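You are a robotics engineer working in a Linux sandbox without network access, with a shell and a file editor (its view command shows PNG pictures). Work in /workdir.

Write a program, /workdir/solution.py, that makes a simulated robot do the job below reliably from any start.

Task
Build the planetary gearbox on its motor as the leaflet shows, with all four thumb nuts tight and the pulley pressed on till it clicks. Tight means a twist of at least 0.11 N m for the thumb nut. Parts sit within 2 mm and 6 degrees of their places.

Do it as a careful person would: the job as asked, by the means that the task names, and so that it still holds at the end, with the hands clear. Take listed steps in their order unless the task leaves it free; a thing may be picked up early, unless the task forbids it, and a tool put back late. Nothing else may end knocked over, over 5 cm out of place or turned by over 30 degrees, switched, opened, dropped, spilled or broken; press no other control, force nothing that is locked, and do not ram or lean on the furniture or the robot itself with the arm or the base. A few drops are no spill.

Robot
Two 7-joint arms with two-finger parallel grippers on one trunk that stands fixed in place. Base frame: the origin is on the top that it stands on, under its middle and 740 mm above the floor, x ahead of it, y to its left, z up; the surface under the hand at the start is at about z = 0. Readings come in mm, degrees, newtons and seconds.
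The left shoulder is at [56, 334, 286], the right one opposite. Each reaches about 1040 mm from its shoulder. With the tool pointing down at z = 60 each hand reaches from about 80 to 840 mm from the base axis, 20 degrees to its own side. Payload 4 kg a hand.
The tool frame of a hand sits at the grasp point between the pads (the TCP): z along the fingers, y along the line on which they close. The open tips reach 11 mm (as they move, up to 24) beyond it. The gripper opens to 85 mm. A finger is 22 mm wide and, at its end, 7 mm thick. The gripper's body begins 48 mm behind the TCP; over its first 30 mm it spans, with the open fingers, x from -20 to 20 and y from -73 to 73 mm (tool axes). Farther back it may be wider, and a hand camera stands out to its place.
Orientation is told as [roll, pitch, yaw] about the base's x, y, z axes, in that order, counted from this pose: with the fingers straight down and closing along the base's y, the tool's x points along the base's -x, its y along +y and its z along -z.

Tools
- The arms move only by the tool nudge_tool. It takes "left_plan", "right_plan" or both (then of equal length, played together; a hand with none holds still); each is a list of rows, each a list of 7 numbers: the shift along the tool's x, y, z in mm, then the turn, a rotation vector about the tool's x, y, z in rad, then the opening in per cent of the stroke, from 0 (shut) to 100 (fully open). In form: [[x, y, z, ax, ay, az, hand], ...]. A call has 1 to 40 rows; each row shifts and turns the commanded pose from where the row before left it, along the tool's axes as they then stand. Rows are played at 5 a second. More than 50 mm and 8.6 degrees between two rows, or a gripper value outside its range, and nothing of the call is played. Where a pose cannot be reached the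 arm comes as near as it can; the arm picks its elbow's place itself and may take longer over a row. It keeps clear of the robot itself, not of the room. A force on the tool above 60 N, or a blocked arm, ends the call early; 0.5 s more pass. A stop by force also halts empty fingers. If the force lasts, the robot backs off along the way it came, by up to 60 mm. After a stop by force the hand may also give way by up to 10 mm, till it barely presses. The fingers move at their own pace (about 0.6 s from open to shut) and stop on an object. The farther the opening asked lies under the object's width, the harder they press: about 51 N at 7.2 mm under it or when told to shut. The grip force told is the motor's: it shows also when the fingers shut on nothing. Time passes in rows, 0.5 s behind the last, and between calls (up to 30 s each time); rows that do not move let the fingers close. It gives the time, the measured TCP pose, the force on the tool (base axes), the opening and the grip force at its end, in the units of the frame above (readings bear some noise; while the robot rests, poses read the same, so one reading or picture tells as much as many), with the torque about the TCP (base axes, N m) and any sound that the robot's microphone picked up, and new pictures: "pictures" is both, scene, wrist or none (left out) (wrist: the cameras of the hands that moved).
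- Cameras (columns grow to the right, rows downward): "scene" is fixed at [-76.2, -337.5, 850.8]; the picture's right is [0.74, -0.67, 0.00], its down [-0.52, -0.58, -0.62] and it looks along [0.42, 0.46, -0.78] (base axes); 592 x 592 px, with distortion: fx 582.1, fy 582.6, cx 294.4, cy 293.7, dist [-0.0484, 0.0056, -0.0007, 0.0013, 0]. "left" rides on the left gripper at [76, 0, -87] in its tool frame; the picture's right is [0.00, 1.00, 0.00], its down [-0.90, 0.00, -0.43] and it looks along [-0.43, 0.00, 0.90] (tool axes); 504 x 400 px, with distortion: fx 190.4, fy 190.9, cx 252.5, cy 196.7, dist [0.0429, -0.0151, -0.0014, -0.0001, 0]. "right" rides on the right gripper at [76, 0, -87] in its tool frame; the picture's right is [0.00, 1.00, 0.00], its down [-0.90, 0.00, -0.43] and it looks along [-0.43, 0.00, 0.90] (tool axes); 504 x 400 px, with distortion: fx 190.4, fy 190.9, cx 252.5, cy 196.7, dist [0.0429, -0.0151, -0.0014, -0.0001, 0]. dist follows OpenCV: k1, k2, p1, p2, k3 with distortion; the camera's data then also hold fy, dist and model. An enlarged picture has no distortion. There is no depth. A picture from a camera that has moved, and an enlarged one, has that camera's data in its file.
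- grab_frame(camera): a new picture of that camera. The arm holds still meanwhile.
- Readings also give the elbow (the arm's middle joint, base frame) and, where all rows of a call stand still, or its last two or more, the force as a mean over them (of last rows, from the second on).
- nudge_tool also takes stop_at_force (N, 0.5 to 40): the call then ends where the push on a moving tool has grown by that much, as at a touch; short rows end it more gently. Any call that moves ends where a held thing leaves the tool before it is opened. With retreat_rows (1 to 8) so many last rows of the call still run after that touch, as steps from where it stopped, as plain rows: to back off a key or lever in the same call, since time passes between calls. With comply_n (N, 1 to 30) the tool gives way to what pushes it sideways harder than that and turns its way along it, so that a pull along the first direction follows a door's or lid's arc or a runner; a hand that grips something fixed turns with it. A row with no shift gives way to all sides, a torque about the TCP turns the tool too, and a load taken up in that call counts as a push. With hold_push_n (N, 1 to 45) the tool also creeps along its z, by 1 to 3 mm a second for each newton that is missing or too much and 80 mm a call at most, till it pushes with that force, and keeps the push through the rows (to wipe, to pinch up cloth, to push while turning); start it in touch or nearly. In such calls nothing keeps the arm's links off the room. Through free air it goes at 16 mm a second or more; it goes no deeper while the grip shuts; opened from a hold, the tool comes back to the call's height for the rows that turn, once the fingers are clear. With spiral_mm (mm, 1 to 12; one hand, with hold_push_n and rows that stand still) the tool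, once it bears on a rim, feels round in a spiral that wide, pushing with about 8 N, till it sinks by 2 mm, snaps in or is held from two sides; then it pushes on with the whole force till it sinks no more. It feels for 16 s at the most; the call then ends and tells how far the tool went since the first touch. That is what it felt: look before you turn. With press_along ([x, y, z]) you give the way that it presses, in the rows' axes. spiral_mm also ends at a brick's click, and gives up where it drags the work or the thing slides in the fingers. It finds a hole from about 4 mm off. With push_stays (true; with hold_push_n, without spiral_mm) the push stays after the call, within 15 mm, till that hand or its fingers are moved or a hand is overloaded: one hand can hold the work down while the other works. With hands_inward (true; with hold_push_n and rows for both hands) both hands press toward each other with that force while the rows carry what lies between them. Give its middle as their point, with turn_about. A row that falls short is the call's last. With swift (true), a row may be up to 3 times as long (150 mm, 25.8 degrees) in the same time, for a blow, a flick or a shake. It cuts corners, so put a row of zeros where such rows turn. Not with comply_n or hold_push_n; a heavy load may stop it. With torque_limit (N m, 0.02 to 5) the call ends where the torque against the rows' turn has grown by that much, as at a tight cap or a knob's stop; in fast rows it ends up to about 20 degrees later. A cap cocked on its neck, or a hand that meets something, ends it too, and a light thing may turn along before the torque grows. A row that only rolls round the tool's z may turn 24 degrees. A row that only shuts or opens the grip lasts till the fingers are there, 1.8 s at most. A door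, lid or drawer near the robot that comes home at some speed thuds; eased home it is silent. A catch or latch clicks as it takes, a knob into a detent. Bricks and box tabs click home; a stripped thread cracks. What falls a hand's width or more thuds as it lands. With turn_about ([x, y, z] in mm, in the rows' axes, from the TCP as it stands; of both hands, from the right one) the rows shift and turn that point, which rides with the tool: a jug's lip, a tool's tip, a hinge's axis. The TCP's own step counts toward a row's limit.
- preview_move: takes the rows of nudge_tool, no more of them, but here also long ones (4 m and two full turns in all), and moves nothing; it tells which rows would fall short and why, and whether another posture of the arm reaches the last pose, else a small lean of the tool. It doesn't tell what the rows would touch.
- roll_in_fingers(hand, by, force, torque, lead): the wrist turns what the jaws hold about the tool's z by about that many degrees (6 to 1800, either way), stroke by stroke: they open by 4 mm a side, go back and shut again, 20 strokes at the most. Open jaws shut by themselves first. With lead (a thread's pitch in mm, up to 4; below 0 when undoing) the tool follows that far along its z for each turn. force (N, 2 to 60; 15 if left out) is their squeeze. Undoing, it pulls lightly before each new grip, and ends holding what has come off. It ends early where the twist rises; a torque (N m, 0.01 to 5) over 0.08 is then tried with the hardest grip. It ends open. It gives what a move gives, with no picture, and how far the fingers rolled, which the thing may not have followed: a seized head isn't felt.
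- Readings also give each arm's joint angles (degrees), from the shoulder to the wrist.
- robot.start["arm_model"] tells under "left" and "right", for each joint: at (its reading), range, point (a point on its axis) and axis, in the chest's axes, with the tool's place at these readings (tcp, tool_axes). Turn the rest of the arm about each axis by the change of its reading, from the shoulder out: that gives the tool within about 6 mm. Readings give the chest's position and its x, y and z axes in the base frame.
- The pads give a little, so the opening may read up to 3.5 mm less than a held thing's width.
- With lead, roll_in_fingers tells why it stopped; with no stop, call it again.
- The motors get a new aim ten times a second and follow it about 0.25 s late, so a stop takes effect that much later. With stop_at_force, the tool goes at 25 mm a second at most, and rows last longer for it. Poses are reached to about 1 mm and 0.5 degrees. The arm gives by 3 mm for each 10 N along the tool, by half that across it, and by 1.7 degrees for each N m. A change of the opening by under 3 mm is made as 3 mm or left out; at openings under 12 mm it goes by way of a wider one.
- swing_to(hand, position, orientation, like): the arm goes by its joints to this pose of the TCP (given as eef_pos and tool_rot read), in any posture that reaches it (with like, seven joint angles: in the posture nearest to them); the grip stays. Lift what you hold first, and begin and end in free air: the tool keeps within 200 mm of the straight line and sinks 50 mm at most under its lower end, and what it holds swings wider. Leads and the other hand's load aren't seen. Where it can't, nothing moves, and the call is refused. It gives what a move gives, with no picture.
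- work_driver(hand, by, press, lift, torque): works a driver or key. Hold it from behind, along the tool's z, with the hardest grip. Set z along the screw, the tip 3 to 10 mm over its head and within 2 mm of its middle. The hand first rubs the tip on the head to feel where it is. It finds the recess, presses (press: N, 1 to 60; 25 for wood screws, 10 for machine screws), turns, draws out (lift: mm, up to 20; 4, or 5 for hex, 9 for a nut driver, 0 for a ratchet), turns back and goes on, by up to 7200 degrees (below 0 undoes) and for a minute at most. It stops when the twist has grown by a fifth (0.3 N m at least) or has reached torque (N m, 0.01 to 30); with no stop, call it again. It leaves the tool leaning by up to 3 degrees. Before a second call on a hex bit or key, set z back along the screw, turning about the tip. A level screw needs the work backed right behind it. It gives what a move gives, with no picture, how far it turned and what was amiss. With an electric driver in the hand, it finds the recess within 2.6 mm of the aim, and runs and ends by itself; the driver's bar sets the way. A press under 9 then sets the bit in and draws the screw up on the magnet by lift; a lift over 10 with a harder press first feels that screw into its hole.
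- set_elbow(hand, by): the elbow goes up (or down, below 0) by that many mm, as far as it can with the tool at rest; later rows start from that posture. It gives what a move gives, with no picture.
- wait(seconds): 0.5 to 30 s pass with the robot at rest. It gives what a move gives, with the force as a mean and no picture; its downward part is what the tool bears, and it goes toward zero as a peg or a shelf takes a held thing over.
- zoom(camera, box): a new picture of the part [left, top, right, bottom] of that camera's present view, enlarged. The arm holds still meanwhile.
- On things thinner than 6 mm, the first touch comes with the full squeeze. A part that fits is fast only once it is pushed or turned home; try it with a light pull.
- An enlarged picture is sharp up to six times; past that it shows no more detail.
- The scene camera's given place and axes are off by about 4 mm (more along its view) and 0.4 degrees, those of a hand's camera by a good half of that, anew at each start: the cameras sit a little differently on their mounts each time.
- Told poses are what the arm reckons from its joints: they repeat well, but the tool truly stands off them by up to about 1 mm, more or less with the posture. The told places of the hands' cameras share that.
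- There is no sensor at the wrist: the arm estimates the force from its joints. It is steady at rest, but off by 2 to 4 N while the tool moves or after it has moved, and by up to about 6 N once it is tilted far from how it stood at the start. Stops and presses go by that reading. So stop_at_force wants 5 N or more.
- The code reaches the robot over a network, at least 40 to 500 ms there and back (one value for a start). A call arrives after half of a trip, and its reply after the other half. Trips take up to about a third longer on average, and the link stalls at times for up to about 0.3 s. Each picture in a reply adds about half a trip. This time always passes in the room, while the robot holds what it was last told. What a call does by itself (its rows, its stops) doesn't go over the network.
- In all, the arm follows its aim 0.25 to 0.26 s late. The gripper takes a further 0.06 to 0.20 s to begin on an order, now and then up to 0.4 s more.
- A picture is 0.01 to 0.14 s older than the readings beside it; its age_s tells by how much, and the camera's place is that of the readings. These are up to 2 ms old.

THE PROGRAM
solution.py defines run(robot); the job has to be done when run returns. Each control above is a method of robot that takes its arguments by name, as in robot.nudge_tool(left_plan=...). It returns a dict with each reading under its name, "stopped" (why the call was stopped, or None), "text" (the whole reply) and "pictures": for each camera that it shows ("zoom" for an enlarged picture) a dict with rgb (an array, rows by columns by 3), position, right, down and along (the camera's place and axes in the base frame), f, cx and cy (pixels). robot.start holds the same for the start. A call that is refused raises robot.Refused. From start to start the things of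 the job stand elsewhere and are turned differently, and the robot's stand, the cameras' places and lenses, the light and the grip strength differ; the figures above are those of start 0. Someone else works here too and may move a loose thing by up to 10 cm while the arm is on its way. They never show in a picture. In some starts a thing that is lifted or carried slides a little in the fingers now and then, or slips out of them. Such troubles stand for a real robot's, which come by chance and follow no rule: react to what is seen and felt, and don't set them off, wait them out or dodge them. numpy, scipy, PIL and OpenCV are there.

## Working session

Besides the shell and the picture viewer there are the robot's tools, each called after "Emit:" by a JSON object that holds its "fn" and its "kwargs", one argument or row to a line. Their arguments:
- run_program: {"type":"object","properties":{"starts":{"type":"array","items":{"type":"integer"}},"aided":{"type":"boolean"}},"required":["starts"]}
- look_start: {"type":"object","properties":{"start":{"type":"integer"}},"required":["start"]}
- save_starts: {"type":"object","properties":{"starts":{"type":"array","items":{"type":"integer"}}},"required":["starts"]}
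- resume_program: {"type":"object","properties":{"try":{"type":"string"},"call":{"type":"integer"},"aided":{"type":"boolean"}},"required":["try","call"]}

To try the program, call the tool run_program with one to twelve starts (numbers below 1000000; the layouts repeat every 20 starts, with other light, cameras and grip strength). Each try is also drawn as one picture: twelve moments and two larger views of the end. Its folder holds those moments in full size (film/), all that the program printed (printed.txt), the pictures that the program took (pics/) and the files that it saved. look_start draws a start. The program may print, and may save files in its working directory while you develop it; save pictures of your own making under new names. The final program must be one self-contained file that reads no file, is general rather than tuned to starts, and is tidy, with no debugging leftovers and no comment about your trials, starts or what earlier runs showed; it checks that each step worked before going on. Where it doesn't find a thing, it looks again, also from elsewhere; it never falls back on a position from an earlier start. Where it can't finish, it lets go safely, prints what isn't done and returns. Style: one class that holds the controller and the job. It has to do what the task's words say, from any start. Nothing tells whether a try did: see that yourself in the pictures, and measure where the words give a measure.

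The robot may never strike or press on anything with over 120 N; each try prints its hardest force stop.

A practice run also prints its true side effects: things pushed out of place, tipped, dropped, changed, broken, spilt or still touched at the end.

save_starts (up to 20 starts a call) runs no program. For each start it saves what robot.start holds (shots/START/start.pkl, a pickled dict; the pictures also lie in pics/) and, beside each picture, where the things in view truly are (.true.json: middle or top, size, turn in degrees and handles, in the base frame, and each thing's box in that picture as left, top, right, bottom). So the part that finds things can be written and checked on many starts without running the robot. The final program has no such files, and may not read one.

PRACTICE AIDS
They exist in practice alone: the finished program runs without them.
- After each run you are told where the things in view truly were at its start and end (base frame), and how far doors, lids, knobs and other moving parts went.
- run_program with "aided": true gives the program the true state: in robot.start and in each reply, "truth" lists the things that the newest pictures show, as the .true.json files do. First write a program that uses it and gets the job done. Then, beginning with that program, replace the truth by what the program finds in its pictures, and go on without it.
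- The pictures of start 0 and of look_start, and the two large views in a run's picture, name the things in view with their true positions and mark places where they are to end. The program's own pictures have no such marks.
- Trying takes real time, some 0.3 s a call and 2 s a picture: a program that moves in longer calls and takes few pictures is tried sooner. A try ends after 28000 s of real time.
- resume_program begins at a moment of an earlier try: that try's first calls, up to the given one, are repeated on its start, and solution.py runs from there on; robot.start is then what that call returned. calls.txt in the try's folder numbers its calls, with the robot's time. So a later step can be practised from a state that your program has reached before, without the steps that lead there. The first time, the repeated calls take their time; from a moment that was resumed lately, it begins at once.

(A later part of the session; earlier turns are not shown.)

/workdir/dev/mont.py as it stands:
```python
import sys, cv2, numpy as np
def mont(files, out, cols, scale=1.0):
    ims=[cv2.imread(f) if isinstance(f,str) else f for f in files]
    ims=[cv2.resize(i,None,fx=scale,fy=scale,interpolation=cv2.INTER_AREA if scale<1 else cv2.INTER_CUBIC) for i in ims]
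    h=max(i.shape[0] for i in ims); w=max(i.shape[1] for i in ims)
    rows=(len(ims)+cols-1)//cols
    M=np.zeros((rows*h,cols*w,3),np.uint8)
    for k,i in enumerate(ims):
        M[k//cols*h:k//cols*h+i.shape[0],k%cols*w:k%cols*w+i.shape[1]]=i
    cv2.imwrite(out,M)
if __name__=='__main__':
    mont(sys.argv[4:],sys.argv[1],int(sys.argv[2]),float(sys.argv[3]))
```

```bash
cd /workdir/dev; cat src/3_look.py
```

```text
    # ------------------------------------------------------------------ looking

    @staticmethod
    def camera_pose(picture):
        axes = np.c_[picture["right"], picture["down"], picture["along"]]
        return Record(R=Rotation.from_matrix(axes).as_matrix(), t=np.array(picture["position"], float))

    def zoom(self, hand, box):
        picture = self.robot.zoom(camera=hand, box=[int(round(side)) for side in box])["pictures"]["zoom"]
        camera, told = self.camera[hand], self.camera_pose(picture)
        view = self.make_view(picture["rgb"], told.R, told.t, picture["f"], (picture["cx"], picture["cy"]))
        camera.looks += 1
        camera.t = camera.t + (self.within(self.tool(hand), told).t - camera.t) / camera.looks
        view.fingers, view.wood = self.fingers(hand), self.table_tone(view.rgb, camera.wood)
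        if camera.wood is None:
            camera.wood = view.wood
        view.told, view.tool = told, Record(R=told.R @ camera.R.T, t=told.t - told.R @ camera.R.T @ camera.t)
        return self.mount(view, camera.error)

    @staticmethod
    def mount(view, error):
        """Corrects a view for how its camera sits off the told place."""
        view.t = view.told.t + view.told.R @ error[:3]
        view.R = view.told.R @ Rotation.from_rotvec(error[3:]).as_matrix()
        return view

    def look(self, hand, point, radius):
        """An enlarged picture of what lies within a radius of a point."""
        camera = self.onto(self.tool(hand), self.camera[hand])
        half = camera.f * radius / max(50, (point - camera.t) @ camera.R[:, 2])
        half = np.clip(half, 33, 195) * np.array([504 / 396, 1])
        middle = np.clip(self.project(camera, point), half, camera.size - half)
        return self.zoom(hand, [*(middle - half), *(middle + half)])

    def assembly(self, hand):
        motor = self.motor_for.get(hand, self.motor)
        return [motor] + [self.onto(motor, part) for part in self.built]

    def survey(self, hand, x, y):
        """A plan of one side of the table from high up, or None; also maps where nothing tall stands."""
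        if not self.travel(hand, Record(R=self.pointing(0), t=np.array([x, y * SIDE[hand], 380.0]))):
            return None
        boxes = [[248, 0, 456, 163], [52, 0, 260, 163]][::SIDE[hand]] + [[248, 135, 416, 267], [92, 135, 260, 267]]
        views = [self.zoom(hand, box) for box in boxes]          # first the one that surely shows the wood
        plan = self.from_above(views, self.aim[hand].t[:2] - [350, 450], self.aim[hand].t[:2] + [280, 450], 1)
        pixels = self.project(plan, np.stack(np.meshgrid(MAP_X, MAP_Y, 0, indexing="ij"), -1)[:, :, 0])
        self.open_map |= cv2.remap(plan.open.astype(np.uint8), pixels.astype(np.float32), None, cv2.INTER_NEAREST) > 0
        free = self.open_map.copy()                              # by the robot, only walls bound the room
        free[MAP_X < 170] = free[abs(MAP_X - 200) < 70].any(0) | (abs(MAP_Y) < 390)
        self.room = MAP_CELL * (ndimage.distance_transform_edt(free) - ndimage.distance_transform_edt(~free))
        return plan

    def survey_both(self, x, y):
        """Plans of both sides of the table, beginning with the hand that is at work."""
        plans = [self.survey(hand, x, y) for hand in sorted(SIDE, key=lambda hand: hand != self.working)]
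        return [plan for plan in plans if plan]

    def take_stock(self):
        """Surveys the table with both hands for the parts, and sets the motor's frame, its x away from the robot."""
        hands, found = sorted(SIDE, key=lambda hand: SIDE[hand] * self.tool(hand).t[1]), []
        for hand in hands:
            self.rise(hand, 390)
        for hand in hands:
            self.park(hand)
        for x, y in OUTLOOKS:
            for plan in self.survey_both(x, y):
                found += self.detect(plan)
            self.loose = []
            for thing in sorted(found, key=lambda fit: KINDS[fit.kind].least - fit.merit):
                if all(np.linalg.norm((thing.t - other.t)[:2]) > 15 for other in self.loose):
                    self.loose.append(thing)
            if not any(map(self.missing, KINDS)):
                break
        motors = [thing for thing in self.loose if thing.kind == "motor"]
        if not motors:
            raise RuntimeError("the motor is nowhere to be seen")
        self.motor = Record(kind="motor", R=turn("z", wrap(yaw_of(motors[0].R), 180)), t=motors[0].t)
        self.loose = [thing for thing in self.loose if thing.kind != "motor"]
        self.fixed = [Record(kind="stand", R=np.eye(3), t=thing.t * [1, 1, 0])
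                      for thing in self.loose if thing.kind == "bearing"]

    def missing(self, name):
        return sum(thing.kind == name for thing in self.loose + self.built) < KINDS[name].count

    def calibrate(self, hand):
        """Looks at the motor from several sides and solves for its place and the camera's mount."""
        outward = np.degrees(np.arctan2(self.motor.t[1] - 330 * SIDE[hand], self.motor.t[0] - 60))
        motor, views = Record(kind="motor", R=self.motor.R, t=self.motor.t), []
        for side, height in ((-130, CRUISE), (-45, 145), (45, CRUISE), (130, 145)):
            pose = Record(R=self.pointing(outward + side), t=np.r_[motor.t[:2] - polar(12, outward + side), height])
            if self.travel(hand, pose) and (height == CRUISE or self.move(hand, pose)):
                view = self.look(hand, motor.t + 55 * UP, 58)
                view.motor = self.refine([view], self.search([view], [motor], reach=15), rise=3)
                views.append(view)
        views = [view for view in views if view.motor.score > .25]
        if len(views) < 3:
            raise RuntimeError("the motor cannot be made out from nearby")
        motor.t = np.mean([view.motor.t for view in views], 0) * [1, 1, 0]
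        solved, sigma = np.zeros(10), np.array([20, 20, .3, .1, 3, 3, 3, .005, .005, .005])
        for i, reach in enumerate((3, 3, 8, 6, 4, 3, 3, 2, 2)):
            rows = []
            for view in views:
                points, offsets, weights, slopes = self.match_edges(view, view.motor if i < 2 else motor, (), reach)
                if i < 2:
                    here = self.within(view.motor, Record(R=np.eye(3), t=points)).t @ motor.R.T + motor.t
                    offsets, points = offsets + ((points - here) * slopes).sum(1), here
                rows.append(np.c_[slopes, np.cross(points - motor.t, slopes)[:, 2], -slopes @ view.told.R,
                                  -np.cross(points - view.t, slopes) @ view.told.R, offsets, weights])
            rows = np.concatenate(rows)
            step = self.solve(rows[:, :10], rows[:, 10], rows[:, 11], 99 if i < 2 else reach, solved, sigma)
            solved += step
            motor.t, motor.R = motor.t + step[:3], turn("z", np.degrees(step[3])) @ motor.R
            for view in views:
                before = Record(R=view.R, t=view.t)
                self.mount(view, solved[4:])
                view.motor = self.onto(view, self.within(before, view.motor))
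        self.camera[hand].error, self.motor_for[hand] = solved[4:], motor

    def viewpoints(self, hand, point):
        """Poses of the tool, all round a point, from which its camera has a slanting view of it."""
        heading = np.degrees(np.arctan2(point[1] - 330 * SIDE[hand], point[0] - 60))
        hand_points, blocks, poses = self.hand_points(85, 85), self.surroundings(hand), []
        for side in range(0, 360, 30):
            for turned in (0, -60, 60, -120, 120):
                eye, R = point[:2] + polar(120 - point[2] / 2, heading + side), self.pointing(heading + turned)
                pose = Record(R=R, t=np.r_[eye - (R @ self.camera[hand].t)[:2], max(150, point[2] + 90)])
                camera = self.onto(pose, self.camera[hand])
                across, down = (self.project(camera, point) - camera.centre) / camera.f
                if abs(across) < .9 and -.75 < down < (.05 if abs(across) < .6 else .6) \
                        and self.room_at(pose.t[None])[0] > 110 and self.cost(hand, pose, hand_points, blocks) < 4 \
                        and (point[2] > 50 or not self.hides(self.motor, point[None], camera.t)[0]):
                    poses.append(pose)
                    break
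        return poses

    def circle(self, point, radius):
        """Pictures of a point from up to three sides, by the hand that can see it best."""
        poses = {hand: self.viewpoints(hand, point) for hand in SIDE}
        hand = max(SIDE, key=lambda hand: len(poses[hand]) + 2.5 * (hand == self.working))
        poses = [poses[hand][i] for i in sorted({len(poses[hand]) * k // 3 for k in range(3)}) if poses[hand]]
        return [self.look(hand, point, radius) for pose in poses if self.travel(hand, pose) and self.move(hand, pose)]

    def tint(self, view, name):
        """Where a picture has a part's colour."""
        return self.tinted(self.tones(cv2.blur(view.rgb, (3, 3))) - view.wood, name).astype(np.uint8)

    def colour_share(self, view, tint, thing):
        body = self.silhouette(view, thing)
        return tint[body].sum() / max(1, body.sum())

    def possible(self, part):
        """Whether a part can be where it seems to be: not inside the motor, nor in the place of one like it."""
        motor, *built = self.assembly(self.working)
        return (self.distance(self.outline(part), self.blocks([motor], False)) < -3).mean() < .1 \
            and all(np.linalg.norm(self.middle(part) - self.middle(other)) > 12
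                    for other in self.loose + built if other.kind == part.kind)

    def examine(self, name, point, reach):
        """Looks from several sides for a part that may lie any way up near a point, on the table or the gearbox."""
        views = self.circle(point, KINDS[name].radius + reach + 10)
        if len(views) < 2:
            return None
        others = self.assembly(self.working)
        alone = self.distance(point[None] * [1, 1, 0], self.blocks(others + self.loose + self.fixed))[0] > reach + 8
        levels = range(98, 72 - 2 * int(KINDS[name].radius), -14) if point[2] > 50 else (0,) if alone else (0, 10)
        for view in views:
            view.tint = self.tint(view, name)
            view.weight = np.float32(.2) + cv2.dilate(view.tint, disc(4))
            for other in others:
                for pixel in np.rint(self.edges(view, other, others)[1]).astype(int).tolist():
                    cv2.circle(view.tensor, pixel, 2, (0, 0, 0), -1)
        fits = self.tumble(views, name, point * [1, 1, 0], others, reach, levels, 15)
        for fit in fits:
            fit.share = self.possible(fit) * np.mean([self.colour_share(view, view.tint, fit) for view in views])
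        part = max(fits, key=lambda fit: fit.support * min(fit.share, .4))
        part.merit = part.score * part.share
        self.note("examine", name, point, "found", self.middle(part), tilt_of(part.R), yaw_of(part.R), part.score, part.merit, [view.n for view in views])
        if part.score < .25 or part.merit < .1:
            return None
        if tilt_of(part.R) < 6:
            part.R = turn("z", yaw_of(part.R))
        return part

    def hiding_places(self, name):
        """Points where a missing part may be, each with the reach to search round it; the likeliest first."""
        spot, around, gearbox = self.lost_at, self.motor.t, (self.motor.t + 80 * UP, 34)
        if spot is not None:
            if np.linalg.norm((spot - self.motor.t)[:2]) < 70 and spot[2] > 50:
                yield gearbox
            view, around = self.look(self.working, spot * [1, 1, 0], 130), (spot + self.motor.t) / 2
            for point in self.traces([self.from_above([view], spot[:2] - 170, spot[:2] + 170, .6)], name, spot):
                yield point, 12
        for x, y in OUTLOOKS:
            for point in self.traces(self.survey_both(x, y), name, around):
                yield point, 15
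            if (x, y) == OUTLOOKS[0]:
                for angle in range(0, 360, 90):
                    yield self.motor.t + self.motor.R @ np.r_[polar(45, angle), 10], 30
                yield gearbox

    def hunt(self, name):
        """Searches till a missing part is seen for sure; if it never is, the best guess is given a try."""
        searched, guesses = [], []
        if self.working:
            self.rise(self.working, step=10)
            self.grip(self.working, 85)
        for point, reach in self.hiding_places(name):
            if reach > 15 or sum(np.linalg.norm(point - other) < 8 for other in searched) < 2:
                searched.append(point)
                part = self.examine(name, point, reach)
                if part and part.score > SURE:
                    self.loose.append(part)
                    break
                if part and sum(np.linalg.norm(self.middle(part) - other) < 15 for other in self.guessed) < 2:
                    guesses.append(part)
        else:
            if guesses:
                self.loose.append(max(guesses, key=lambda part: part.score))
                self.guessed.append(self.middle(self.loose[-1]))
        self.lost_at = None

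    def forget(self, part):
        """Strikes a part off the list, as it is no longer where it was."""
        self.loose, self.lost_at = [thing for thing in self.loose if thing is not part], self.middle(part)

    def check(self, hand, part, reach):
        """Takes a close look at a loose part; tells whether it lies about where and as it was thought to."""
        kind = KINDS[part.kind]
        view = self.look(hand, self.middle(part), kind.radius + reach + 12)
        fit = self.locate(view, part, self.assembly(hand), reach, rise=.1, lean=.01 if tilt_of(part.R) < 1 else 2)
        tint = self.colour_share(view, self.tint(view, part.kind), fit)
        self.note("check", part.kind, fit.t, yaw_of(fit.R), fit.score, tint)
        if fit.score < (.36 if tilt_of(part.R) < 1 and part.t[2] < 20 else .22) or tint < .1:
            return False
        spin = wrap(yaw_of(part.R.T @ fit.R), kind.period or 360) - yaw_of(part.R.T @ fit.R)
        part.R, part.t = fit.R @ turn("z", spin), fit.t
        return True

    def check_hold(self, hand):
        """Measures how the part sits in the fingers."""
        view = self.look(hand, self.middle(self.onto(self.tool(hand), self.held)), max(KINDS[self.held.kind].radius + 14, 40))
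        tool = view.tool
        part = self.onto(tool, self.held)
        fit = self.refine([view], self.search([view], [part], reach=4), shift=2, rise=.2, lean=.5, spin=5)
        self.note("hold", part.kind, "moved", (fit.t - part.t) @ tool.R, "tilt", tilt_of(fit.R), "spin", yaw_of(fit.R @ part.R.T), fit.score)
        fit = self.within(tool, fit)
        self.held.R, self.held.t = fit.R, fit.t * [1, 0, 1]

    def view_gearbox(self, hand):
        """A picture of the gearbox, and the motor as it shows there."""
        motor, *built = self.assembly(hand)
        view = self.look(hand, motor.t + 75 * UP, 52)
        return view, self.refine([view], motor, built, shift=.5, rise=.1, spin=.3, reaches=(4, 3, 2))

    def inspect(self, hand, goal):
        """Where a part that should sit at a goal truly is, in the motor's frame; it may be stuck higher up."""
        (view, motor), kind = self.view_gearbox(hand), KINDS[goal.kind]
        others, fits = self.assembly(hand), []
        for height in np.arange(goal.t[2], FITS[goal.kind].entry + 4, 6):
            part = self.raised(self.onto(motor, goal), height - goal.t[2])
            found = self.search([view], self.spun(part) if kind.period < 90 else [part], others, 3)
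            ray = found.t + kind.face[1] * UP - view.t
            found.t = found.t + ray * ((part.t - found.t)[:2] @ ray[:2]) / (ray[:2] @ ray[:2] + 20)
            fits.append(self.within(motor, self.refine([view], found, others, shift=.5, rise=2, lean=1.5)))
        self.note("   fits", [(round(float(fit.t[2]), 1), round(float(fit.score), 2)) for fit in fits])
        return max(fits, key=lambda fit: fit.score)

    def measure(self, part):
        """Measures afresh the place and turn of a part that is built in, and returns the picture."""
        hand = self.working
        view, motor = self.view_gearbox(hand)
        others = [motor] + [self.onto(motor, other) for other in self.built if other is not part] \
            + [thing for thing in self.loose if thing.t[2] > 40]
        fit = self.within(motor, self.refine([view], self.onto(motor, part), others, shift=.7, rise=.05, spin=4))
        self.note("measure", part.kind, fit.t, yaw_of(fit.R), fit.score)
        part.shows = fit.score > .38
        if part.shows:
            part.R, part.t = fit.R, fit.t
        return view, motor

    def tooth_phase(self, ring):
        """The direction of one of the ring gear's teeth, from the stripes that they make."""
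        (view, motor), angles = self.measure(ring), np.arange(0, 360, 1.0)
        circle = (np.c_[polar(24.8, angles), np.full(360, 16.5)] + ring.t) @ motor.R.T + motor.t
        pixels = self.project(view, circle).astype(np.float32)
        shade = cv2.remap(self.tones(view.rgb)[..., 2], pixels[None, :, 0], pixels[None, :, 1], cv2.INTER_LINEAR)[0]
        stripes = np.clip(shade - ndimage.uniform_filter1d(shade, 11, mode="wrap"), -.2, .2)
        wave = (stripes * np.exp(33j * np.radians(angles))).mean()
        self.note("ring teeth", np.degrees(np.angle(wave)) / 33, abs(wave))
        return np.degrees(np.angle(wave)) / 33
```

```bash
cd /workdir/dev; sed -n 1,260p src/4_job.py
```

```text
    # ------------------------------------------------------------------ planning grips

    def grip_pose(self, part, heading, tilt=0, offset=0):
        """The tool's pose that holds a part. A tilted hand takes it low, a fallen part by its waist."""
        R, (width, low), foot = self.pointing(heading, tilt), self.grip_size(part, tilt), part.t
        if not upright(part):
            waist = part.t + GRIPS[part.kind].waist * part.R[:, 2]
            foot = np.r_[waist[:2], self.outline(part)[:, 2].min()]
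            room = waist[2] - foot[2] - low - self.sag(tilt)
            if room > 1.5:
                return Record(R=R, t=waist + R[:, 2] * (min(9, room / -R[2, 2]) - self.tip(width)))
        along = offset - 11 * np.clip(tilt / 35, -1, 1)
        low += (11 - abs(along)) * np.sin(np.radians(abs(tilt)))
        return Record(R=R, t=foot + low * UP - R @ [along, 0, self.tip(width)])

    @staticmethod
    def grip_size(part, tilt):
        grip = GRIPS[part.kind]
        return (grip.width, grip.low) if upright(part) and (not tilt or part.kind == "plate") else (grip.bulk, 1.5)

    @staticmethod
    def sag(tilt):
        """How far a tilted finger's rounded corner hangs below the middle of its tip."""
        return 4 + polar(1, abs(tilt)) @ [-4, 7]

    @staticmethod
    def righting(axis):
        """The tool's tilt at which an axis, given in the tool's frame, points up."""
        return np.degrees(np.arctan2(axis[0], -axis[2]))

    def surroundings(self, hand, without=None, margin=14, grounded=True):
        """Blocks for all that is in a hand's way, with the margin that the arm likes to keep from the robot."""
        things = [thing for thing in self.loose if thing is not without] + self.fixed + self.assembly(hand)
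        return np.r_[self.blocks(things, grounded), self.robot_blocks(hand, margin)]

    def seat_costs(self, hand, goal, offset):
        """The cost of letting go of a part at its goal, for the tool's headings in steps of 2.5 degrees."""
        goal, grip = self.onto(self.assembly(hand)[0], goal), GRIPS[goal.kind]
        points, blocks = self.hand_points(grip.width + 3, grip.width), self.blocks(self.assembly(hand))
        if goal.kind in ("planet", "bearing", "nut"):
            goal = self.raised(goal, 5)
        return np.array([self.cost(hand, self.grip_pose(goal, yaw_of(goal.R) + 2.5 * i, 0, offset), points, blocks)
                         for i in range(144)])

    def plan_grip(self, part, goal, barred):
        """The best way to take a part: so that it can be seated directly, or else to move it or stand it up."""
        grip, period = GRIPS[part.kind], KINDS[part.kind].period or 2.5
        offsets = (-2, 2) if part.kind == "planet" else (0,)
        seats = {(hand, offset): self.seat_costs(hand, goal, offset) for hand in SIDE for offset in offsets}
        easiest = min(costs.min() for costs in seats.values())
        plans = []

        def consider(hand, tilt, offset, every, direct):
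            blocks, width = self.surroundings(hand, part), self.grip_size(part, tilt)[0]
            points = self.hand_points(width + 10, width)
            for turned in np.arange(0, 360, every):
                if (hand, turned // 30, tilt) not in barred:
                    pose = self.grip_pose(part, yaw_of(part.R) + turned, tilt, offset)
                    ways = np.rint((turned + np.arange(0, 360, period)) / 2.5).astype(int) % 144
                    wanted = self.righting(part.R[:, 2] @ pose.R)
                    extra = seats[hand, offset][ways].min() - easiest if direct \
                        else 5 + abs(tilt) / 14 + abs(wanted - np.clip(wanted, *TILTS)) / 6
                    tight = self.cost(hand, pose, points, blocks)
                    plans.append(Record(hand=hand, turned=turned, tilt=tilt, offset=offset, direct=direct,
                                        tight=tight, cost=tight + extra + (hand != self.working) / 2,
                                        pose=pose, points=points))

        for hand, offset in seats if upright(part) else ():
            consider(hand, 0, offset, grip.every, True)
        if not plans or part.t[2] < 20 and min(plan.cost for plan in plans) > 6.5:
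            for hand in SIDE:
                for tilt in range(TILTS[0], TILTS[1], 7):
                    consider(hand, tilt, 0, max(grip.every, 15) if abs(part.R[2, 2]) > .94 else 180, False)
        return min(plans, key=lambda plan: plan.cost)

    def plan_rest(self, hand):
        """Poses of the tool, best first, that set the held part down where a straight hand can take it."""
        name, blocks = self.held.kind, self.surroundings(hand)
        spots = np.array([(x, y, 0.0) for x in range(160, 490, 15) for y in range(-330, 331, 15)])
        room = np.minimum(self.distance(spots, blocks), self.room_at(spots))
        from_feet = np.hypot(spots[:, 0] - 60, abs(spots[:, 1]) - 330)
        merit = np.minimum(room - KINDS[name].radius, 55) - np.maximum(0, 290 - from_feet) \
            - np.maximum(0, 210 - np.hypot(*spots.T[:2])) - np.linalg.norm(spots - self.aim[hand].t * [1, 1, 0], axis=1) / 25
        width, wanted = self.reply[hand + "_width"], self.righting(self.held.R[:, 2])
        points, plans = self.hand_points(width + 10, width), []
        for i in np.argsort(-merit)[:120:6]:
            for tilt in {np.clip(wanted, *TILTS), np.clip(wanted, TILTS[0] + 10, TILTS[1] - 10)}:
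                for heading in range(0, 360, 15):
                    pose = self.carrying(self.resting(name, self.pointing(heading, tilt) @ self.held.R, spots[i]))
                    pose.t[2] = max(pose.t[2], 1 + self.sag(tilt) - self.tip(width) * pose.R[2, 2])
                    pose.cost = self.cost(hand, pose, points, blocks) + abs(wanted - tilt) / 6 - merit[i] / 10
                    plans.append(pose)
        return [pose for pose in sorted(plans, key=lambda pose: pose.cost)[:30:6] if pose.cost < 60]

    def skin(self, part):
        """Points spread over a part's surface."""
        model = self.models[part.kind]
        cells = np.argwhere(model.solid & ~ndimage.binary_erosion(model.solid))
        return (cells[::1 + len(cells) // 5000, ::-1] / 2 + model.low) @ part.R.T + part.t

    def pinches(self, skin, R):
        """Ways to pinch a part with the tool's axes at R: the tool's pose, the width and how poor the hold is."""
        x, y, z = (skin @ R).T
        for along, depth in product(np.linspace(x.min(), x.max(), 7), (4, 7, 10, 15)):
            level = z[abs(x - along) < 11].min() + depth
            between, around = ((abs(x - along) < 11 + more) & (z < level + more) for more in (0, 2))
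            low, high = y[between].min(), y[between].max()
            one, other = (np.c_[x, z][between & side].mean(0) for side in (y < low + 1, y > high - 1))
            width, wedge = high - low + 1, np.ptp(y[around]) - (high - low)
            if 5 < width < 72:
                pose = Record(R=R, t=R @ [along, (low + high) / 2, level - self.tip(width)])
                yield pose, width, 3 * wedge + 12 * np.linalg.norm(one - other) / width \
                    + abs(along - x.mean()) / 8 + 12 / depth

    def plan_rescue(self, part, barred):
        """The best pinch of any kind on a part in a narrow place, or None; and the freest way to pull it out."""
        skin, plans, table = self.skin(part), [], [*part.t[:2], 999, 999, 999, -999, 0, 0]
        blocks = {hand: np.r_[self.surroundings(hand, part, 8, False), [table]] for hand in SIDE}
        for hand, heading, tilt in product(SIDE, range(0, 360, 15), (-35, -20, -10, 0, 10, 20, 35, 50)):
            R, key = self.pointing(heading, tilt), (hand, heading // 30, tilt, "rescue")
            if key not in barred and self.strain(hand, Record(R=R, t=part.t)) < np.inf:
                for pose, width, flaw in self.pinches(skin, R):
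                    if flaw < 12:
                        points = self.hand_points(width + 7, width)
                        plans.append(Record(hand=hand, key=key, pose=pose, width=width, points=points[0],
                                            cost=flaw + self.cost(hand, pose, points, blocks[hand])))
        plan = min((plan for plan in plans if plan.cost < 2 * TIGHT), key=lambda plan: plan.cost, default=None)
        if plan:
            load = np.r_[skin[::8], plan.points @ plan.pose.R.T + plan.pose.t]

            def friction(way):
                path = [way / 4, way / 2, way, way + 15 * UP, way + 30 * UP]
                return sum(np.maximum(0, 2 - self.distance(load + step, blocks[plan.hand])).sum() for step in path)

            on_pin = part.t[2] > 45 and abs(part.R[2, 2]) > .94          # it would jam in a slanting pull
            plan.way = min((turn("yz", [slope, heading]) @ UP * 30 for slope in ((0,) if on_pin else (0, 15, 35, 70))
                            for heading in range(0, 360, 30)), key=friction)
        return plan

    def carrying(self, pose):
        """The tool's pose that brings the held part to a pose."""
        R = pose.R @ self.held.R.T
        return Record(R=R, t=pose.t - R @ self.held.t)

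    # ------------------------------------------------------------------ taking parts

    def choose(self, name):
        """The loose part of a kind to take next: one that lies on the gearbox, or else the likeliest."""
        if self.missing(name):
            self.hunt(name)
        parts = [thing for thing in self.loose if thing.kind == name]
        if not parts:
            raise RuntimeError(f"no {name} is to be found")
        return max(parts, key=lambda part: (part.t[2] > 40, not upright(part), part.merit))

    def take(self, part, plan):
        """Takes a part as planned and lifts it, if it still lies there."""
        hand, height = plan.hand, np.ptp(self.outline(part)[:, 2])
        width = self.grip_size(part, plan.tilt)[0]
        guard = 15 if plan.tight > 4 or part.t[2] > 40 else None

        def pose():
            return self.grip_pose(part, yaw_of(part.R) + plan.turned, plan.tilt, plan.offset)

        if not self.travel(hand, pose()):
            return
        self.grip(hand, max(width + 10, 50))
        seen = self.check(hand, part, 12)
        if seen:
            self.grip(hand, width + 10)
            if not self.move(hand, self.raised(pose(), height + 14), stop_at_force=guard):
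                return
            seen = self.check(hand, part, 4)
        self.forget(part)
        if not seen:
            return
        self.move(hand, self.raised(pose(), height + 4), stop_at_force=guard)
        arrived = self.move(hand, pose(), step=4, stop_at_force=10)
        self.note("take", part.kind, "off", (self.tool(hand).t - pose().t) @ pose().R)
        if not arrived and self.tool(hand).t[2] - pose().t[2] > 2.5:
            return
        held = self.grip(hand, width - 7)
        self.note("grip", held, self.reply[hand + "_grip_force"])
        if not width - 4 < held < width + 2:
            self.grip(hand, width + 10)
            return
        self.held = self.within(self.tool(hand), part)
        self.held.t, self.held.width = self.held.t * [1, 0, 1], held
        self.move(hand, self.raised(self.aim[hand], 20), step=5)
        self.check_hold(hand)

    def rescue(self, part, plan):
        """Pulls a part out of a narrow place and puts it down in the open."""
        hand, pose = plan.hand, plan.pose
        before = Record(R=pose.R, t=pose.t - 80 * pose.R[:, 2])
        if not self.travel(hand, before):
            return
        self.grip(hand, plan.width + 7)
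        self.forget(part)
        if self.move(hand, before, stop_at_force=12):
            self.move(hand, pose, step=4, stop_at_force=10)
        self.note("rescue off", (self.tool(hand).t - pose.t) @ pose.R)
        if np.linalg.norm(self.tool(hand).t - pose.t) < 4 and self.grip(hand, 0) > plan.width / 2:
            self.held = self.within(self.tool(hand), part)
            self.held.width = plan.width / 2 + 2
            self.note("grip", self.reply[hand + "_width"])
            if self.move(hand, Record(R=pose.R, t=pose.t + plan.way), step=3, stop_at_force=25) \
                    and self.rise(hand, 150, step=5, stop_at_force=25):
                return self.set_down(hand)
        self.held = None
        self.grip(hand, plan.width + 7)
        self.move(hand, Record(R=pose.R, t=self.aim[hand].t - 80 * pose.R[:, 2]), step=5, stop_at_force=20)

    def set_down(self, hand):
        """Puts the held part on a free place of the table, as upright as can be."""
        pose = next((pose for pose in self.plan_rest(hand) if self.travel(hand, pose)), None)
        if pose is None:
            raise RuntimeError(f"there is no place to put the {self.held.kind} down")
        self.move(hand, self.raised(pose, 25))
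        self.move(hand, self.raised(pose, -.5), step=2, stop_at_force=7)
        part, self.held = self.onto(self.tool(hand), self.held), None
        self.grip(hand, self.reply[hand + "_width"] + 12)
        self.move(hand, self.raised(self.aim[hand], 30), step=8)
        self.note("released", tilt_of(part.R), part.t)
        if tilt_of(part.R) < 4 and part.t[2] < 2.5:
            self.loose.append(Record(kind=part.kind, R=turn("z", yaw_of(part.R)), t=part.t * [1, 1, 0], merit=1))
        else:
            self.forget(part)

    def fetch(self, goal):
        """Gets a part for a goal into a straight hand, and returns the plan by which it was taken."""
        barred, spot = set(), np.zeros(3)
        for _ in range(20):
            part = self.choose(goal.kind)
            if np.linalg.norm(self.middle(part) - spot) > 20:
                barred, spot = set(), self.middle(part)
            plan = self.plan_grip(part, goal, barred)
            self.note("plan", part.kind, part.t, tilt_of(part.R), plan.hand, plan.turned, plan.tilt, f"direct={plan.direct}", plan.tight, plan.cost)
            pinch = self.plan_rescue(part, barred) if plan.tight > TIGHT or len(barred) % 4 == 3 else None
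            if pinch:
                self.note("sweep", pinch.key, pinch.pose.t - self.motor.t, pinch.width, pinch.cost, pinch.way)
                barred.add(pinch.key)
                self.rescue(part, pinch)
                continue
            if plan.tight == np.inf or self.clearance(plan.pose, plan.points, self.surroundings(plan.hand, part, 0)) < -4:
                break
            barred.add((plan.hand, plan.turned // 30, plan.tilt))
            self.take(part, plan)
            if self.held and plan.direct:
                return plan
            if self.held:
                self.set_down(plan.hand)
        raise RuntimeError(f"the {goal.kind} cannot be taken")

    # ------------------------------------------------------------------ seating parts

    def depth(self, hand):
        """How high the held part's underside is above the motor's."""
        return (self.onto(self.tool(hand), self.held).t - self.motor_for[hand].t)[2]
```

```bash
cd /workdir/dev; sed -n 261,510p src/4_job.py; cat debug.py
```

```text
    def line_up(self, hand, place, height):
        """Brings the held part upright to a height over its place."""
        want = self.carrying(Record(R=place.R, t=np.r_[place.t[:2], self.motor_for[hand].t[2] + height]))
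        self.move(hand, want, step=3, stop_at_force=15)
        self.note("   line", self.tool(hand).t - want.t, np.degrees(Rotation.from_matrix(self.tool(hand).R @ want.R.T).as_rotvec()))

    def bring(self, plan, goal):
        """Carries the held part over its goal; returns its place there, or None."""
        hand, period = plan.hand, KINDS[goal.kind].period or 2.5
        place = self.onto(self.motor_for[hand], goal)
        turns = np.arange(0, 360, period)
        seats = self.seat_costs(hand, goal, plan.offset)
        place.R = turn("z", turns[seats[np.rint((plan.turned + turns) / 2.5).astype(int) % 144].argmin()]) @ place.R
        over = self.carrying(self.raised(place, FITS[goal.kind].entry + 9 - goal.t[2]))
        if not self.travel(hand, over):
            return None
        self.move(hand, self.raised(over, 30))
        self.move(hand, over, step=5, stop_at_force=12)
        self.check_hold(hand)
        return place

    def lower(self, hand, place, fit):
        """Feels the held part down over its place; tells whether it went on far enough."""
        height, axes = fit.entry + 1, self.aim[hand].R
        outward = np.copysign(1, (place.t - self.motor.t) @ axes[:, 0])
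        for i, (x, y, spin) in enumerate(TRIES):
            trial = Record(R=turn("z", spin * fit.play) @ place.R, t=place.t + axes @ [x * outward, y, 0])
            self.line_up(hand, trial, height)
            self.move(hand, self.raised(self.aim[hand], fit.stop - 3 - height), step=2.5, stop_at_force=fit.push)
            depth = self.depth(hand)
            self.note("   lower", (x, y, spin), depth, self.reply[hand + "_contact_force"], self.reply["stopped"] and "stopped")
            if depth < fit.enough or i > 1 and depth < fit.at_least:
                self.felt = depth < fit.seat + 1.2
                return True
            height = depth + 2.5
        return False

    def insert(self, hand, place):
        """Puts the held part on its place; tells whether it went on far enough to be let go."""
        motor = self.motor_for[hand]
        if place.kind == "planet":      # its teeth would catch on the sun gear's hub, so a gap passes that first
            bearing = np.degrees(np.arctan2(*(place.t - motor.t)[1::-1]))
            shy = Record(R=turn("z", wrap(bearing + 15 - yaw_of(place.R), 30)) @ place.R,
                         t=place.t + np.r_[polar(.4, bearing), 0])
            return self.lower(hand, shy, FITS["planet"]) and self.lower(hand, place, FITS["mesh"])
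        if not self.lower(hand, place, FITS[place.kind]):
            return False
        if place.kind == "carrier":     # its bore would catch on the sun gear's teeth, so it is stirred past their top
            for i in range(16):
                self.line_up(hand, Record(R=place.R, t=place.t + np.r_[polar(1.3, 150 * i), 0]), 66.2 - .14 * i)
            return self.lower(hand, place, FITS["round sun"])
        if place.kind == "plate":       # it turns the carrier back to where the leaflet has it
            askew = wrap(yaw_of(motor.R.T @ place.R), 120)
            self.move(hand, Record(R=turn("z", -askew) @ self.aim[hand].R, t=self.tool(hand).t + UP))
        return True

    def let_go(self, hand):
        """Opens the fingers a little, draws them off the gearbox and opens them wide."""
        held, self.held = self.held, None
        if held:
            self.grip(hand, held.width + (3.5 if held.kind == "planet" else 6))
        for _ in range(2):
            self.rise(hand, HOVER, step=5, stop_at_force=15)
        self.grip(hand, 70)

    def hover(self, goal):
        """Brings the empty hand that has the most room there over a goal, and returns it."""
        costs = {hand: self.seat_costs(hand, goal, 0) + (hand != self.working) / 2 for hand in SIDE}
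        for hand in sorted(SIDE, key=lambda hand: costs[hand].min()):
            place = self.onto(self.motor_for[hand], goal)
            pose = Record(R=self.pointing(yaw_of(place.R) + 2.5 * costs[hand].argmin()), t=np.r_[place.t[:2], HOVER])
            if costs[hand].min() < np.inf and self.travel(hand, pose) and self.move(hand, pose):
                return hand
        raise RuntimeError(f"no hand reaches the place of the {goal.kind}")

    def press(self, hand, part):
        """Pushes a part down with the finger tips; tells whether it was felt or heard to go home."""
        press = PRESSES[part.kind]
        self.grip(hand, press.opening)
        idle, reach = np.array(self.reply[hand + "_contact_force"]), KINDS[part.kind].height + self.tip(press.opening)
        self.move(hand, Record(R=self.aim[hand].R, t=part.t + (reach + 3) * UP), step=5, stop_at_force=10)
        spins = [k * press.wriggle for k in (1, -2, 1) if press.wriggle]
        for _ in range(20):
            force, tool, aim = self.reply[hand + "_contact_force"] - idle, self.tool(hand), self.aim[hand]
            down = tool.t[2] - reach - self.motor_for[hand].t[2] < FITS[part.kind].seat + 1.2
            firm = force[2] > press.firm
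            self.note("   press", tool.t[2] - reach, force[2], self.reply.get("heard"), force[:2], (tool.t - part.t)[:2])
            if self.clicked or firm and (down or not spins):
                break
            aside = .8 * (part.t - tool.t + .15 * force)[:2]             # the arm bends sideways under the load
            deeper = np.clip((press.firm + 4 - force[2]) / 3.3, .5, 8)
            self.move(hand, Record(R=turn("z", spins.pop() if firm else 0) @ aim.R, t=aim.t + np.r_[aside, -deeper]), step=1)
        return self.clicked if part.kind == "pulley" else down

    def straddle(self, hand, nut, heading):
        """Sets the open fingers on either side of a nut on its stud."""
        pose = self.grip_pose(nut, heading)
        self.rise(hand, HOVER)
        self.swing(hand, self.raised(pose, HOVER - pose.t[2]))
        self.opening[hand] = GRIPS["nut"].width + 8
        self.move(hand, pose, step=5, stop_at_force=10)

    def roll(self, hand, by, force, torque):
        """Turns the nut between the fingers; returns by how much, and whether the torque was reached."""
        self.reply = self.robot.roll_in_fingers(hand=hand, by=by, force=force, torque=torque, lead=.8)
        self.aim[hand], self.opening[hand], self.held = self.tool(hand), self.reply[hand + "_width"], None
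        self.note("   roll", self.reply["fingers rolled"], self.reply["strokes"], self.reply["stopped"], self.aim[hand].t, self.reply.get("heard"))
        return self.reply["fingers rolled"], "twist" in (self.reply["stopped"] or "")

    def screw(self, hand, place):
        """Runs the nut between the fingers down its stud; tells whether it then stands firm against a hard grip."""
        heading, stops = yaw_of(self.aim[hand].R @ DOWN) + 180, 0
        if not any(self.roll(hand, 1800, 15, .13)[1] for _ in range(3)):
            return False
        for _ in range(6):
            self.straddle(hand, place, heading)
            rolled, tight = self.roll(hand, 90, 50, .18)
            stops += tight
            if tight and rolled < 5 or stops > 1:
                return True
        return False

    def drive(self, part, goal):
        """Presses or screws home a part that sits loosely on its shaft or pin."""
        hand = self.hover(goal)
        part = self.onto(self.motor_for[hand], part)
        if part.kind == "nut":
            self.straddle(hand, self.raised(self.onto(self.motor_for[hand], goal), max(0, part.t[2] - goal.t[2] - 1)),
                          yaw_of(self.aim[hand].R @ DOWN) + 180)
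            self.felt = self.screw(hand, self.onto(self.motor_for[hand], goal))
        else:
            self.felt = self.press(hand, part)
        self.let_go(hand)

    def place(self, goal):
        """Fetches a part and puts it on the gearbox; one that will not go on is put down and taken anew."""
        self.felt = self.clicked = False
        for _ in range(3):
            plan = self.fetch(goal)
            hand, place = plan.hand, self.bring(plan, goal)
            if place and self.insert(hand, place):
                if goal.kind == "nut":
                    self.felt = self.screw(hand, place)
                return self.let_go(hand)
            self.set_down(hand)
        raise RuntimeError(f"the {goal.kind} does not go on")

    # ------------------------------------------------------------------ the job

    def goal(self, name, number):
        """Where a part belongs, in the motor's frame. The carrier may have turned, so it is measured for that."""
        at, yaw = STUDS[number] if name == "nut" else (0, 0), 0
        if name in ("planet", "plate"):
            carrier, tool = self.built[1], self.aim[self.working].t
            if np.linalg.norm(tool - self.motor.t - HOVER * UP) > 30:
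                self.hover(Record(kind="pulley", R=np.eye(3), t=FITS["pulley"].seat * UP))
            self.measure(carrier)
            if not (carrier.shows or self.missing(name) or any(thing.t[2] > 40 for thing in self.loose)):
                raise RuntimeError("the carrier has come off again")
            at, yaw = carrier.t[:2], yaw_of(carrier.R) + 120 * number
        if name == "planet":
            at, yaw = at + polar(15.75, yaw), yaw + ((self.tooth - yaw) * 33 + 180) / 12
        return Record(kind=name, R=turn("z", yaw), t=np.r_[at, FITS[name].seat])

    @staticmethod
    def started(part, goal):
        """Whether a part is on the shaft or pins of its goal, though perhaps not home."""
        return np.linalg.norm((part.t - goal.t)[:2]) < 3 and tilt_of(part.R) < 12 \
            and goal.t[2] - 3.5 < part.t[2] < FITS[part.kind].entry + .5

    def seated(self, part, goal):
        """Whether a part is seen at its goal. One that can be driven must also have been felt to go home."""
        slack = 3.5 if self.felt else 0 if part.kind in (*PRESSES, "nut") else 2
        return self.started(part, goal) and abs(part.t[2] - goal.t[2]) < slack and tilt_of(part.R) < 5 \
            and (part.kind != "carrier" or abs(wrap(yaw_of(part.R), 120)) < 4)

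    def add(self, name, number=0):
        """Places and drives a part, again and again till it is seen to sit on the gearbox."""
        patience = 5 if name in ("bearing", "pulley") else 2 if name in (*PRESSES, "nut") else 0
        goal, drives, self.felt, self.clicked = self.goal(name, number), 0, False, False
        for _ in range(14):
            part = self.choose(name)
            seen = self.within(self.assembly(self.working)[0], part)
            if self.seated(seen, goal):
                self.forget(part)
                self.built.append(Record(kind=name, R=turn("z", yaw_of(seen.R)), t=np.r_[seen.t[:2], goal.t[2]]))
                return
            with suppress(InterruptedError):
                if self.started(seen, goal) and drives < patience:
                    self.forget(part)
                    self.drive(seen, goal)
                    drives += 1
                else:
                    self.place(goal)
                    drives = 0
                goal = self.goal(name, number) if name == "planet" else goal
                seen = self.inspect(self.working, goal)
                self.note("inspect", name, seen.t - goal.t, tilt_of(seen.R), yaw_of(seen.R), seen.score, self.felt)
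                part = self.onto(self.motor_for[self.working], seen)
                pressable = name in PRESSES and drives < patience and self.started(seen, goal)
                if seen.score > .3 and (self.seated(seen, goal) or pressable):
                    self.loose.append(Record(**vars(part), merit=1))
                    continue
                self.lost_at = self.motor.t + 80 * UP
            self.hunt(name)
            goal = self.goal(name, number)
        raise RuntimeError(f"the {name} does not go to its place")

    def build(self):
        self.take_stock()
        for hand in SIDE:
            self.calibrate(hand)
        for name, number in STEPS:
            self.add(name, number)
            if name == "ring":
                self.tooth = self.tooth_phase(self.built[-1])

    def withdraw(self):
        """Puts down what is still held, and parks the arm."""
        if self.held:
            with suppress(RuntimeError, InterruptedError):
                self.set_down(self.working)
        if self.held:
            with suppress(InterruptedError):
                self.move(self.working, self.raised(self.aim[self.working], -self.aim[self.working].t[2]),
                          step=5, stop_at_force=7)
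        if self.working:
            self.let_go(self.working)
            self.park(self.working)

    def run(self):
        try:
            self.build()
        except Exception as trouble:
            print(f"Stopped, as {trouble}. Not built in:", ", ".join(name for name, _ in STEPS[len(self.built):]))
        else:
            print("The gearbox is built: the nuts are tight and the pulley has clicked home.")
        self.withdraw()


def run(robot):
    Gearbox(robot).run()


# ---- development wrapper (not part of the final program)
import pickle, traceback, time, os, base64, zlib
np.set_printoptions(precision=2, suppress=True, linewidth=250)
TRUE={'sun gear':'sun','planet carrier':'carrier','ring gear':'ring','planet gear':'planet','output plate':'plate','gearbox cover':'cover','output bearing':'bearing','thumb nut':'nut','belt pulley':'pulley'}
class Spy:
    def __init__(s, robot, log):
        s.r=robot; s.log=log; s.n=0; s.truth=None; s.Refused=robot.Refused; s.start=robot.start
    def __getattr__(s, name):
        f=getattr(s.r,name)
        def call(**k):
            try: o=f(**k)
            except s.Refused as e:
                s.log.write(f'      REFUSED {name} {str(e)[:400]}\n'); raise
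            s.n+=1
            if 'truth' in o and name=='zoom': s.truth=o['truth']
            h=k.get('hand') or k.get('camera') or ('left' if 'left_plan' in k else 'right')
            opts={a:b for a,b in k.items() if a not in('left_plan','right_plan','hand','camera','position','orientation','like','box')}
            if h+'_eef_pos' in o:
                s.log.write(f"      #{s.n} t{o['t']:.0f} {name[:5]} {h[0]} {o[h+'_eef_pos']} {o[h+'_tool_rot']} F{o[h+'_contact_force']} w{o[h+'_width']}/{o[h+'_grip_force']:.0f} J{np.round(o[h+'_joint angles']).astype(int).tolist()} {opts or ''} {o['stopped'] or ''} {o.get('heard') or ''}\n")
            s.text.write(f'#{s.n} {name} {k}\n{o.get("text")}\n')
            s.log.flush()
            return o
        return call
class Debug(Gearbox):
    def __init__(s, robot):
        s.log=open('log.txt','w'); spy=Spy(robot,s.log); spy.text=open('text.txt','w'); s.pics=0; s.lastview=None
        if STATE:
            st=pickle.loads(zlib.decompress(base64.b64decode(STATE))); spy.n=st.pop('n')
            s.robot,s.reply=spy,robot.start
            s.models={name: s.make_model(b) for name,b in SHAPES.items()}
            s.lost_at=None; s.felt=False; s.guessed=[]; s.__dict__.update(st)
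            for c in s.camera.values(): c.wood=getattr(c,'wood',None)
        else: super().__init__(spy)
    def note(s,*w):
        s.log.write(' '.join(f'{x:.2f}' if isinstance(x,(float,np.floating)) else str(x) for x in w)+'\n'); s.log.flush()
    def save(s,tag=''):
        st={k:v for k,v in s.__dict__.items() if k not in('robot','reply','models','log','lastview','view') and not callable(v)}; st['n']=s.robot.n
        pickle.dump(st,open(f'state_{s.robot.n}.pkl','wb')); s.note('== state',s.robot.n,tag)
    def zoom(s,hand,box):
        v=super().zoom(hand,box); s.pics+=1; v.n=s.robot.n; v.im=None; s.lastview=v
        pickle.dump(dict(rgb=v.rgb,R=v.R,t=v.t,f=v.f,centre=v.centre,told=v.told,tool=s.tool(hand),fingers=s.fingers(hand),held=s.held,truth=s.robot.truth,motor=s.motor_for.get(hand),built=s.built),open(f'v{v.n:03d}.pkl','wb'))
        cv2.imwrite(f'v{v.n:03d}.jpg',v.rgb[:,:,::-1])
        return v
    def refine(s,views,thing,others=(),**k):
        fit=super().refine(views,thing,others,**k)
        for view in views: s.overlay(view,fit,others)
        return fit
    def overlay(s,view,fit,others):
        if hasattr(view,'n'):
            if view.im is None: view.im={}
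            view.im[fit.kind]=s.edges(view,fit,others)[1]
            im=(255*(view.rgb[:,:,::-1]/255.)**.7).astype(np.uint8).copy()
            for px in view.im.values():
                for u in px: cv2.circle(im,tuple(np.rint(u).astype(int)),0,(255,255,0),-1)
            cv2.putText(im,f'{view.n} '+' '.join(view.im),(4,16),0,.5,(255,255,255),1)
            cv2.imwrite(f'v{view.n:03d}.jpg',im,[cv2.IMWRITE_JPEG_QUALITY,92])
    def true(s,kind,t):
        c=[x for x in s.robot.truth or [] if TRUE.get(x['name'])==kind]
        if c:
            x=min(c,key=lambda x:np.linalg.norm(np.array(x['centre'][:2])-t[:2])); s.note('      true',kind,x['centre'],'yaw',x['yaw'],'tilt',x['tilt'],x['foot_top_z'])
    def calibrate(s,hand):
        super().calibrate(hand); e=s.camera[hand].error; m=s.motor_for[hand]
        s.note('cal',hand,e[:3],np.degrees(e[3:]),'motor',m.t,yaw_of(m.R))
    def take_stock(s):
        super().take_stock(); s.note('found',' '.join(f'{t.kind}{t.t[:2].round().astype(int).tolist()}{t.merit:.2f}' for t in s.loose))
    def examine(s,name,point,reach):
        o=super().examine(name,point,reach); s.true(name,point); return o
    def check(s,hand,part,reach):
        o=super().check(hand,part,reach); s.true(part.kind,part.t); return o
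    def inspect(s,hand,goal,*a,**k):
        o=super().inspect(hand,goal,*a,**k); s.true(goal.kind,s.onto(s.motor_for[hand],goal).t); return o
    def check_hold(s,hand):
        o=super().check_hold(hand); T=s.tool(hand); p=s.onto(T,s.held)
        c=[x for x in s.robot.truth or [] if TRUE.get(x['name'])==p.kind]
        if c:
            x=min(c,key=lambda x:np.linalg.norm(np.array(x['centre'])-p.t)); s.note('      true in hand',(np.array(x['centre'])-p.t-p.R[:,2]*KINDS[p.kind].height/2)@T.R,'tilt',x['tilt'],'yaw',wrap(x['yaw']+90-yaw_of(p.R),KINDS[p.kind].period or 360),'w',s.reply[hand+'_width'])
        return o
    def add(s,name,*a,**k):
        s.save(name); return super().add(name,*a,**k)
STATE=None
def run(robot):
    g=Debug(robot)
    try: main(g)
    except Exception: g.note(traceback.format_exc()); print(traceback.format_exc().splitlines()[-1])
    g.save('end')
def main(g): g.build(); g.withdraw()
```

```bash
cd /workdir/runs; ls | tr '\n' ' ' | tail -c 600; echo; cat 034*/log.txt | grep '^measure carrier' | awk '{print $NF}' | sort -n | awk '{a[NR]=$1} END{print NR, a[1],a[2],a[3],a[int(NR/2)],a[NR]}'; cat 034*/log.txt | grep '^inspect' | tr -d '[]' | awk '{k=$2; if(!(k in lo)||$5<lo[k])lo[k]=$5; if(!(k in hi)||$5>hi[k])hi[k]=$5; if(!(k in s)||$8<s[k])s[k]=$8} END{for(k in lo)print k,lo[k],hi[k],s[k]}'; cat /workdir/dev/lib.py
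```

```text
23_start7 024_start9 025_start9 026_start2 027_start1 027_start11 027_start12 027_start14 027_start15 027_start5 027_start6 027_start8 028_start8 029_start13 029_start16 029_start17 029_start18 029_start19 029_start6 030_start6 031_start0 031_start16 031_start2 031_start7 032_start0 033_start2 034_start20 034_start21 034_start22 034_start23 034_start24 034_start25 034_start27 034_start28 034_start29 034_start30 034_start36 034_start46 035_start1 035_start12 035_start18 035_start4 035_start7 035_start9 036_start10 036_start11 036_start14 036_start15 036_start19 036_start3 036_start5 036_start8 
89 0.49 0.53 0.55 0.70 0.84
nut -5.78 1.61 0.16
plate -0.36 0.56 0.70
pulley -0.03 3.06 0.61
ring -0.04 0.53 0.59
bearing 0.18 21.49 0.53
carrier -0.46 0.32 0.67
sun -0.69 1.95 0.63
planet -0.65 11.58 0.58
cover -1.45 0.31 0.67
import glob,time,sys,pickle
exec(''.join(open(f).read() for f in sorted(glob.glob('/workdir/dev/src/*.py'))))
from mont import mont
np.set_printoptions(precision=2,suppress=True,linewidth=200)
def G():
    g=Gearbox.__new__(Gearbox); g.models={k:g.make_model(b) for k,b in SHAPES.items()}; g.motor=None; return g
def V(g,run,n):
    d=pickle.load(open(f'/workdir/runs/{run}/v{n:03d}.pkl','rb')); v=g.make_view(d['rgb'],d['R'],d['t'],d['f'],d['centre']); v.d=Record(**d); v.fingers=d['fingers']; v.wood=g.table_tone(v.rgb,None); return v
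def draw(g,v,things,others=(),k=1):
    im=cv2.resize((255*(v.rgb[:,:,::-1]/255.)**.6).astype(np.uint8),None,fx=k,fy=k,interpolation=cv2.INTER_CUBIC)
    for t in things:
        for u in g.edges(v,t,others)[1]: cv2.circle(im,tuple(np.rint((u+.5)*k-.5).astype(int)),0 if k<2 else 1,(255,255,0),-1)
    return im
```

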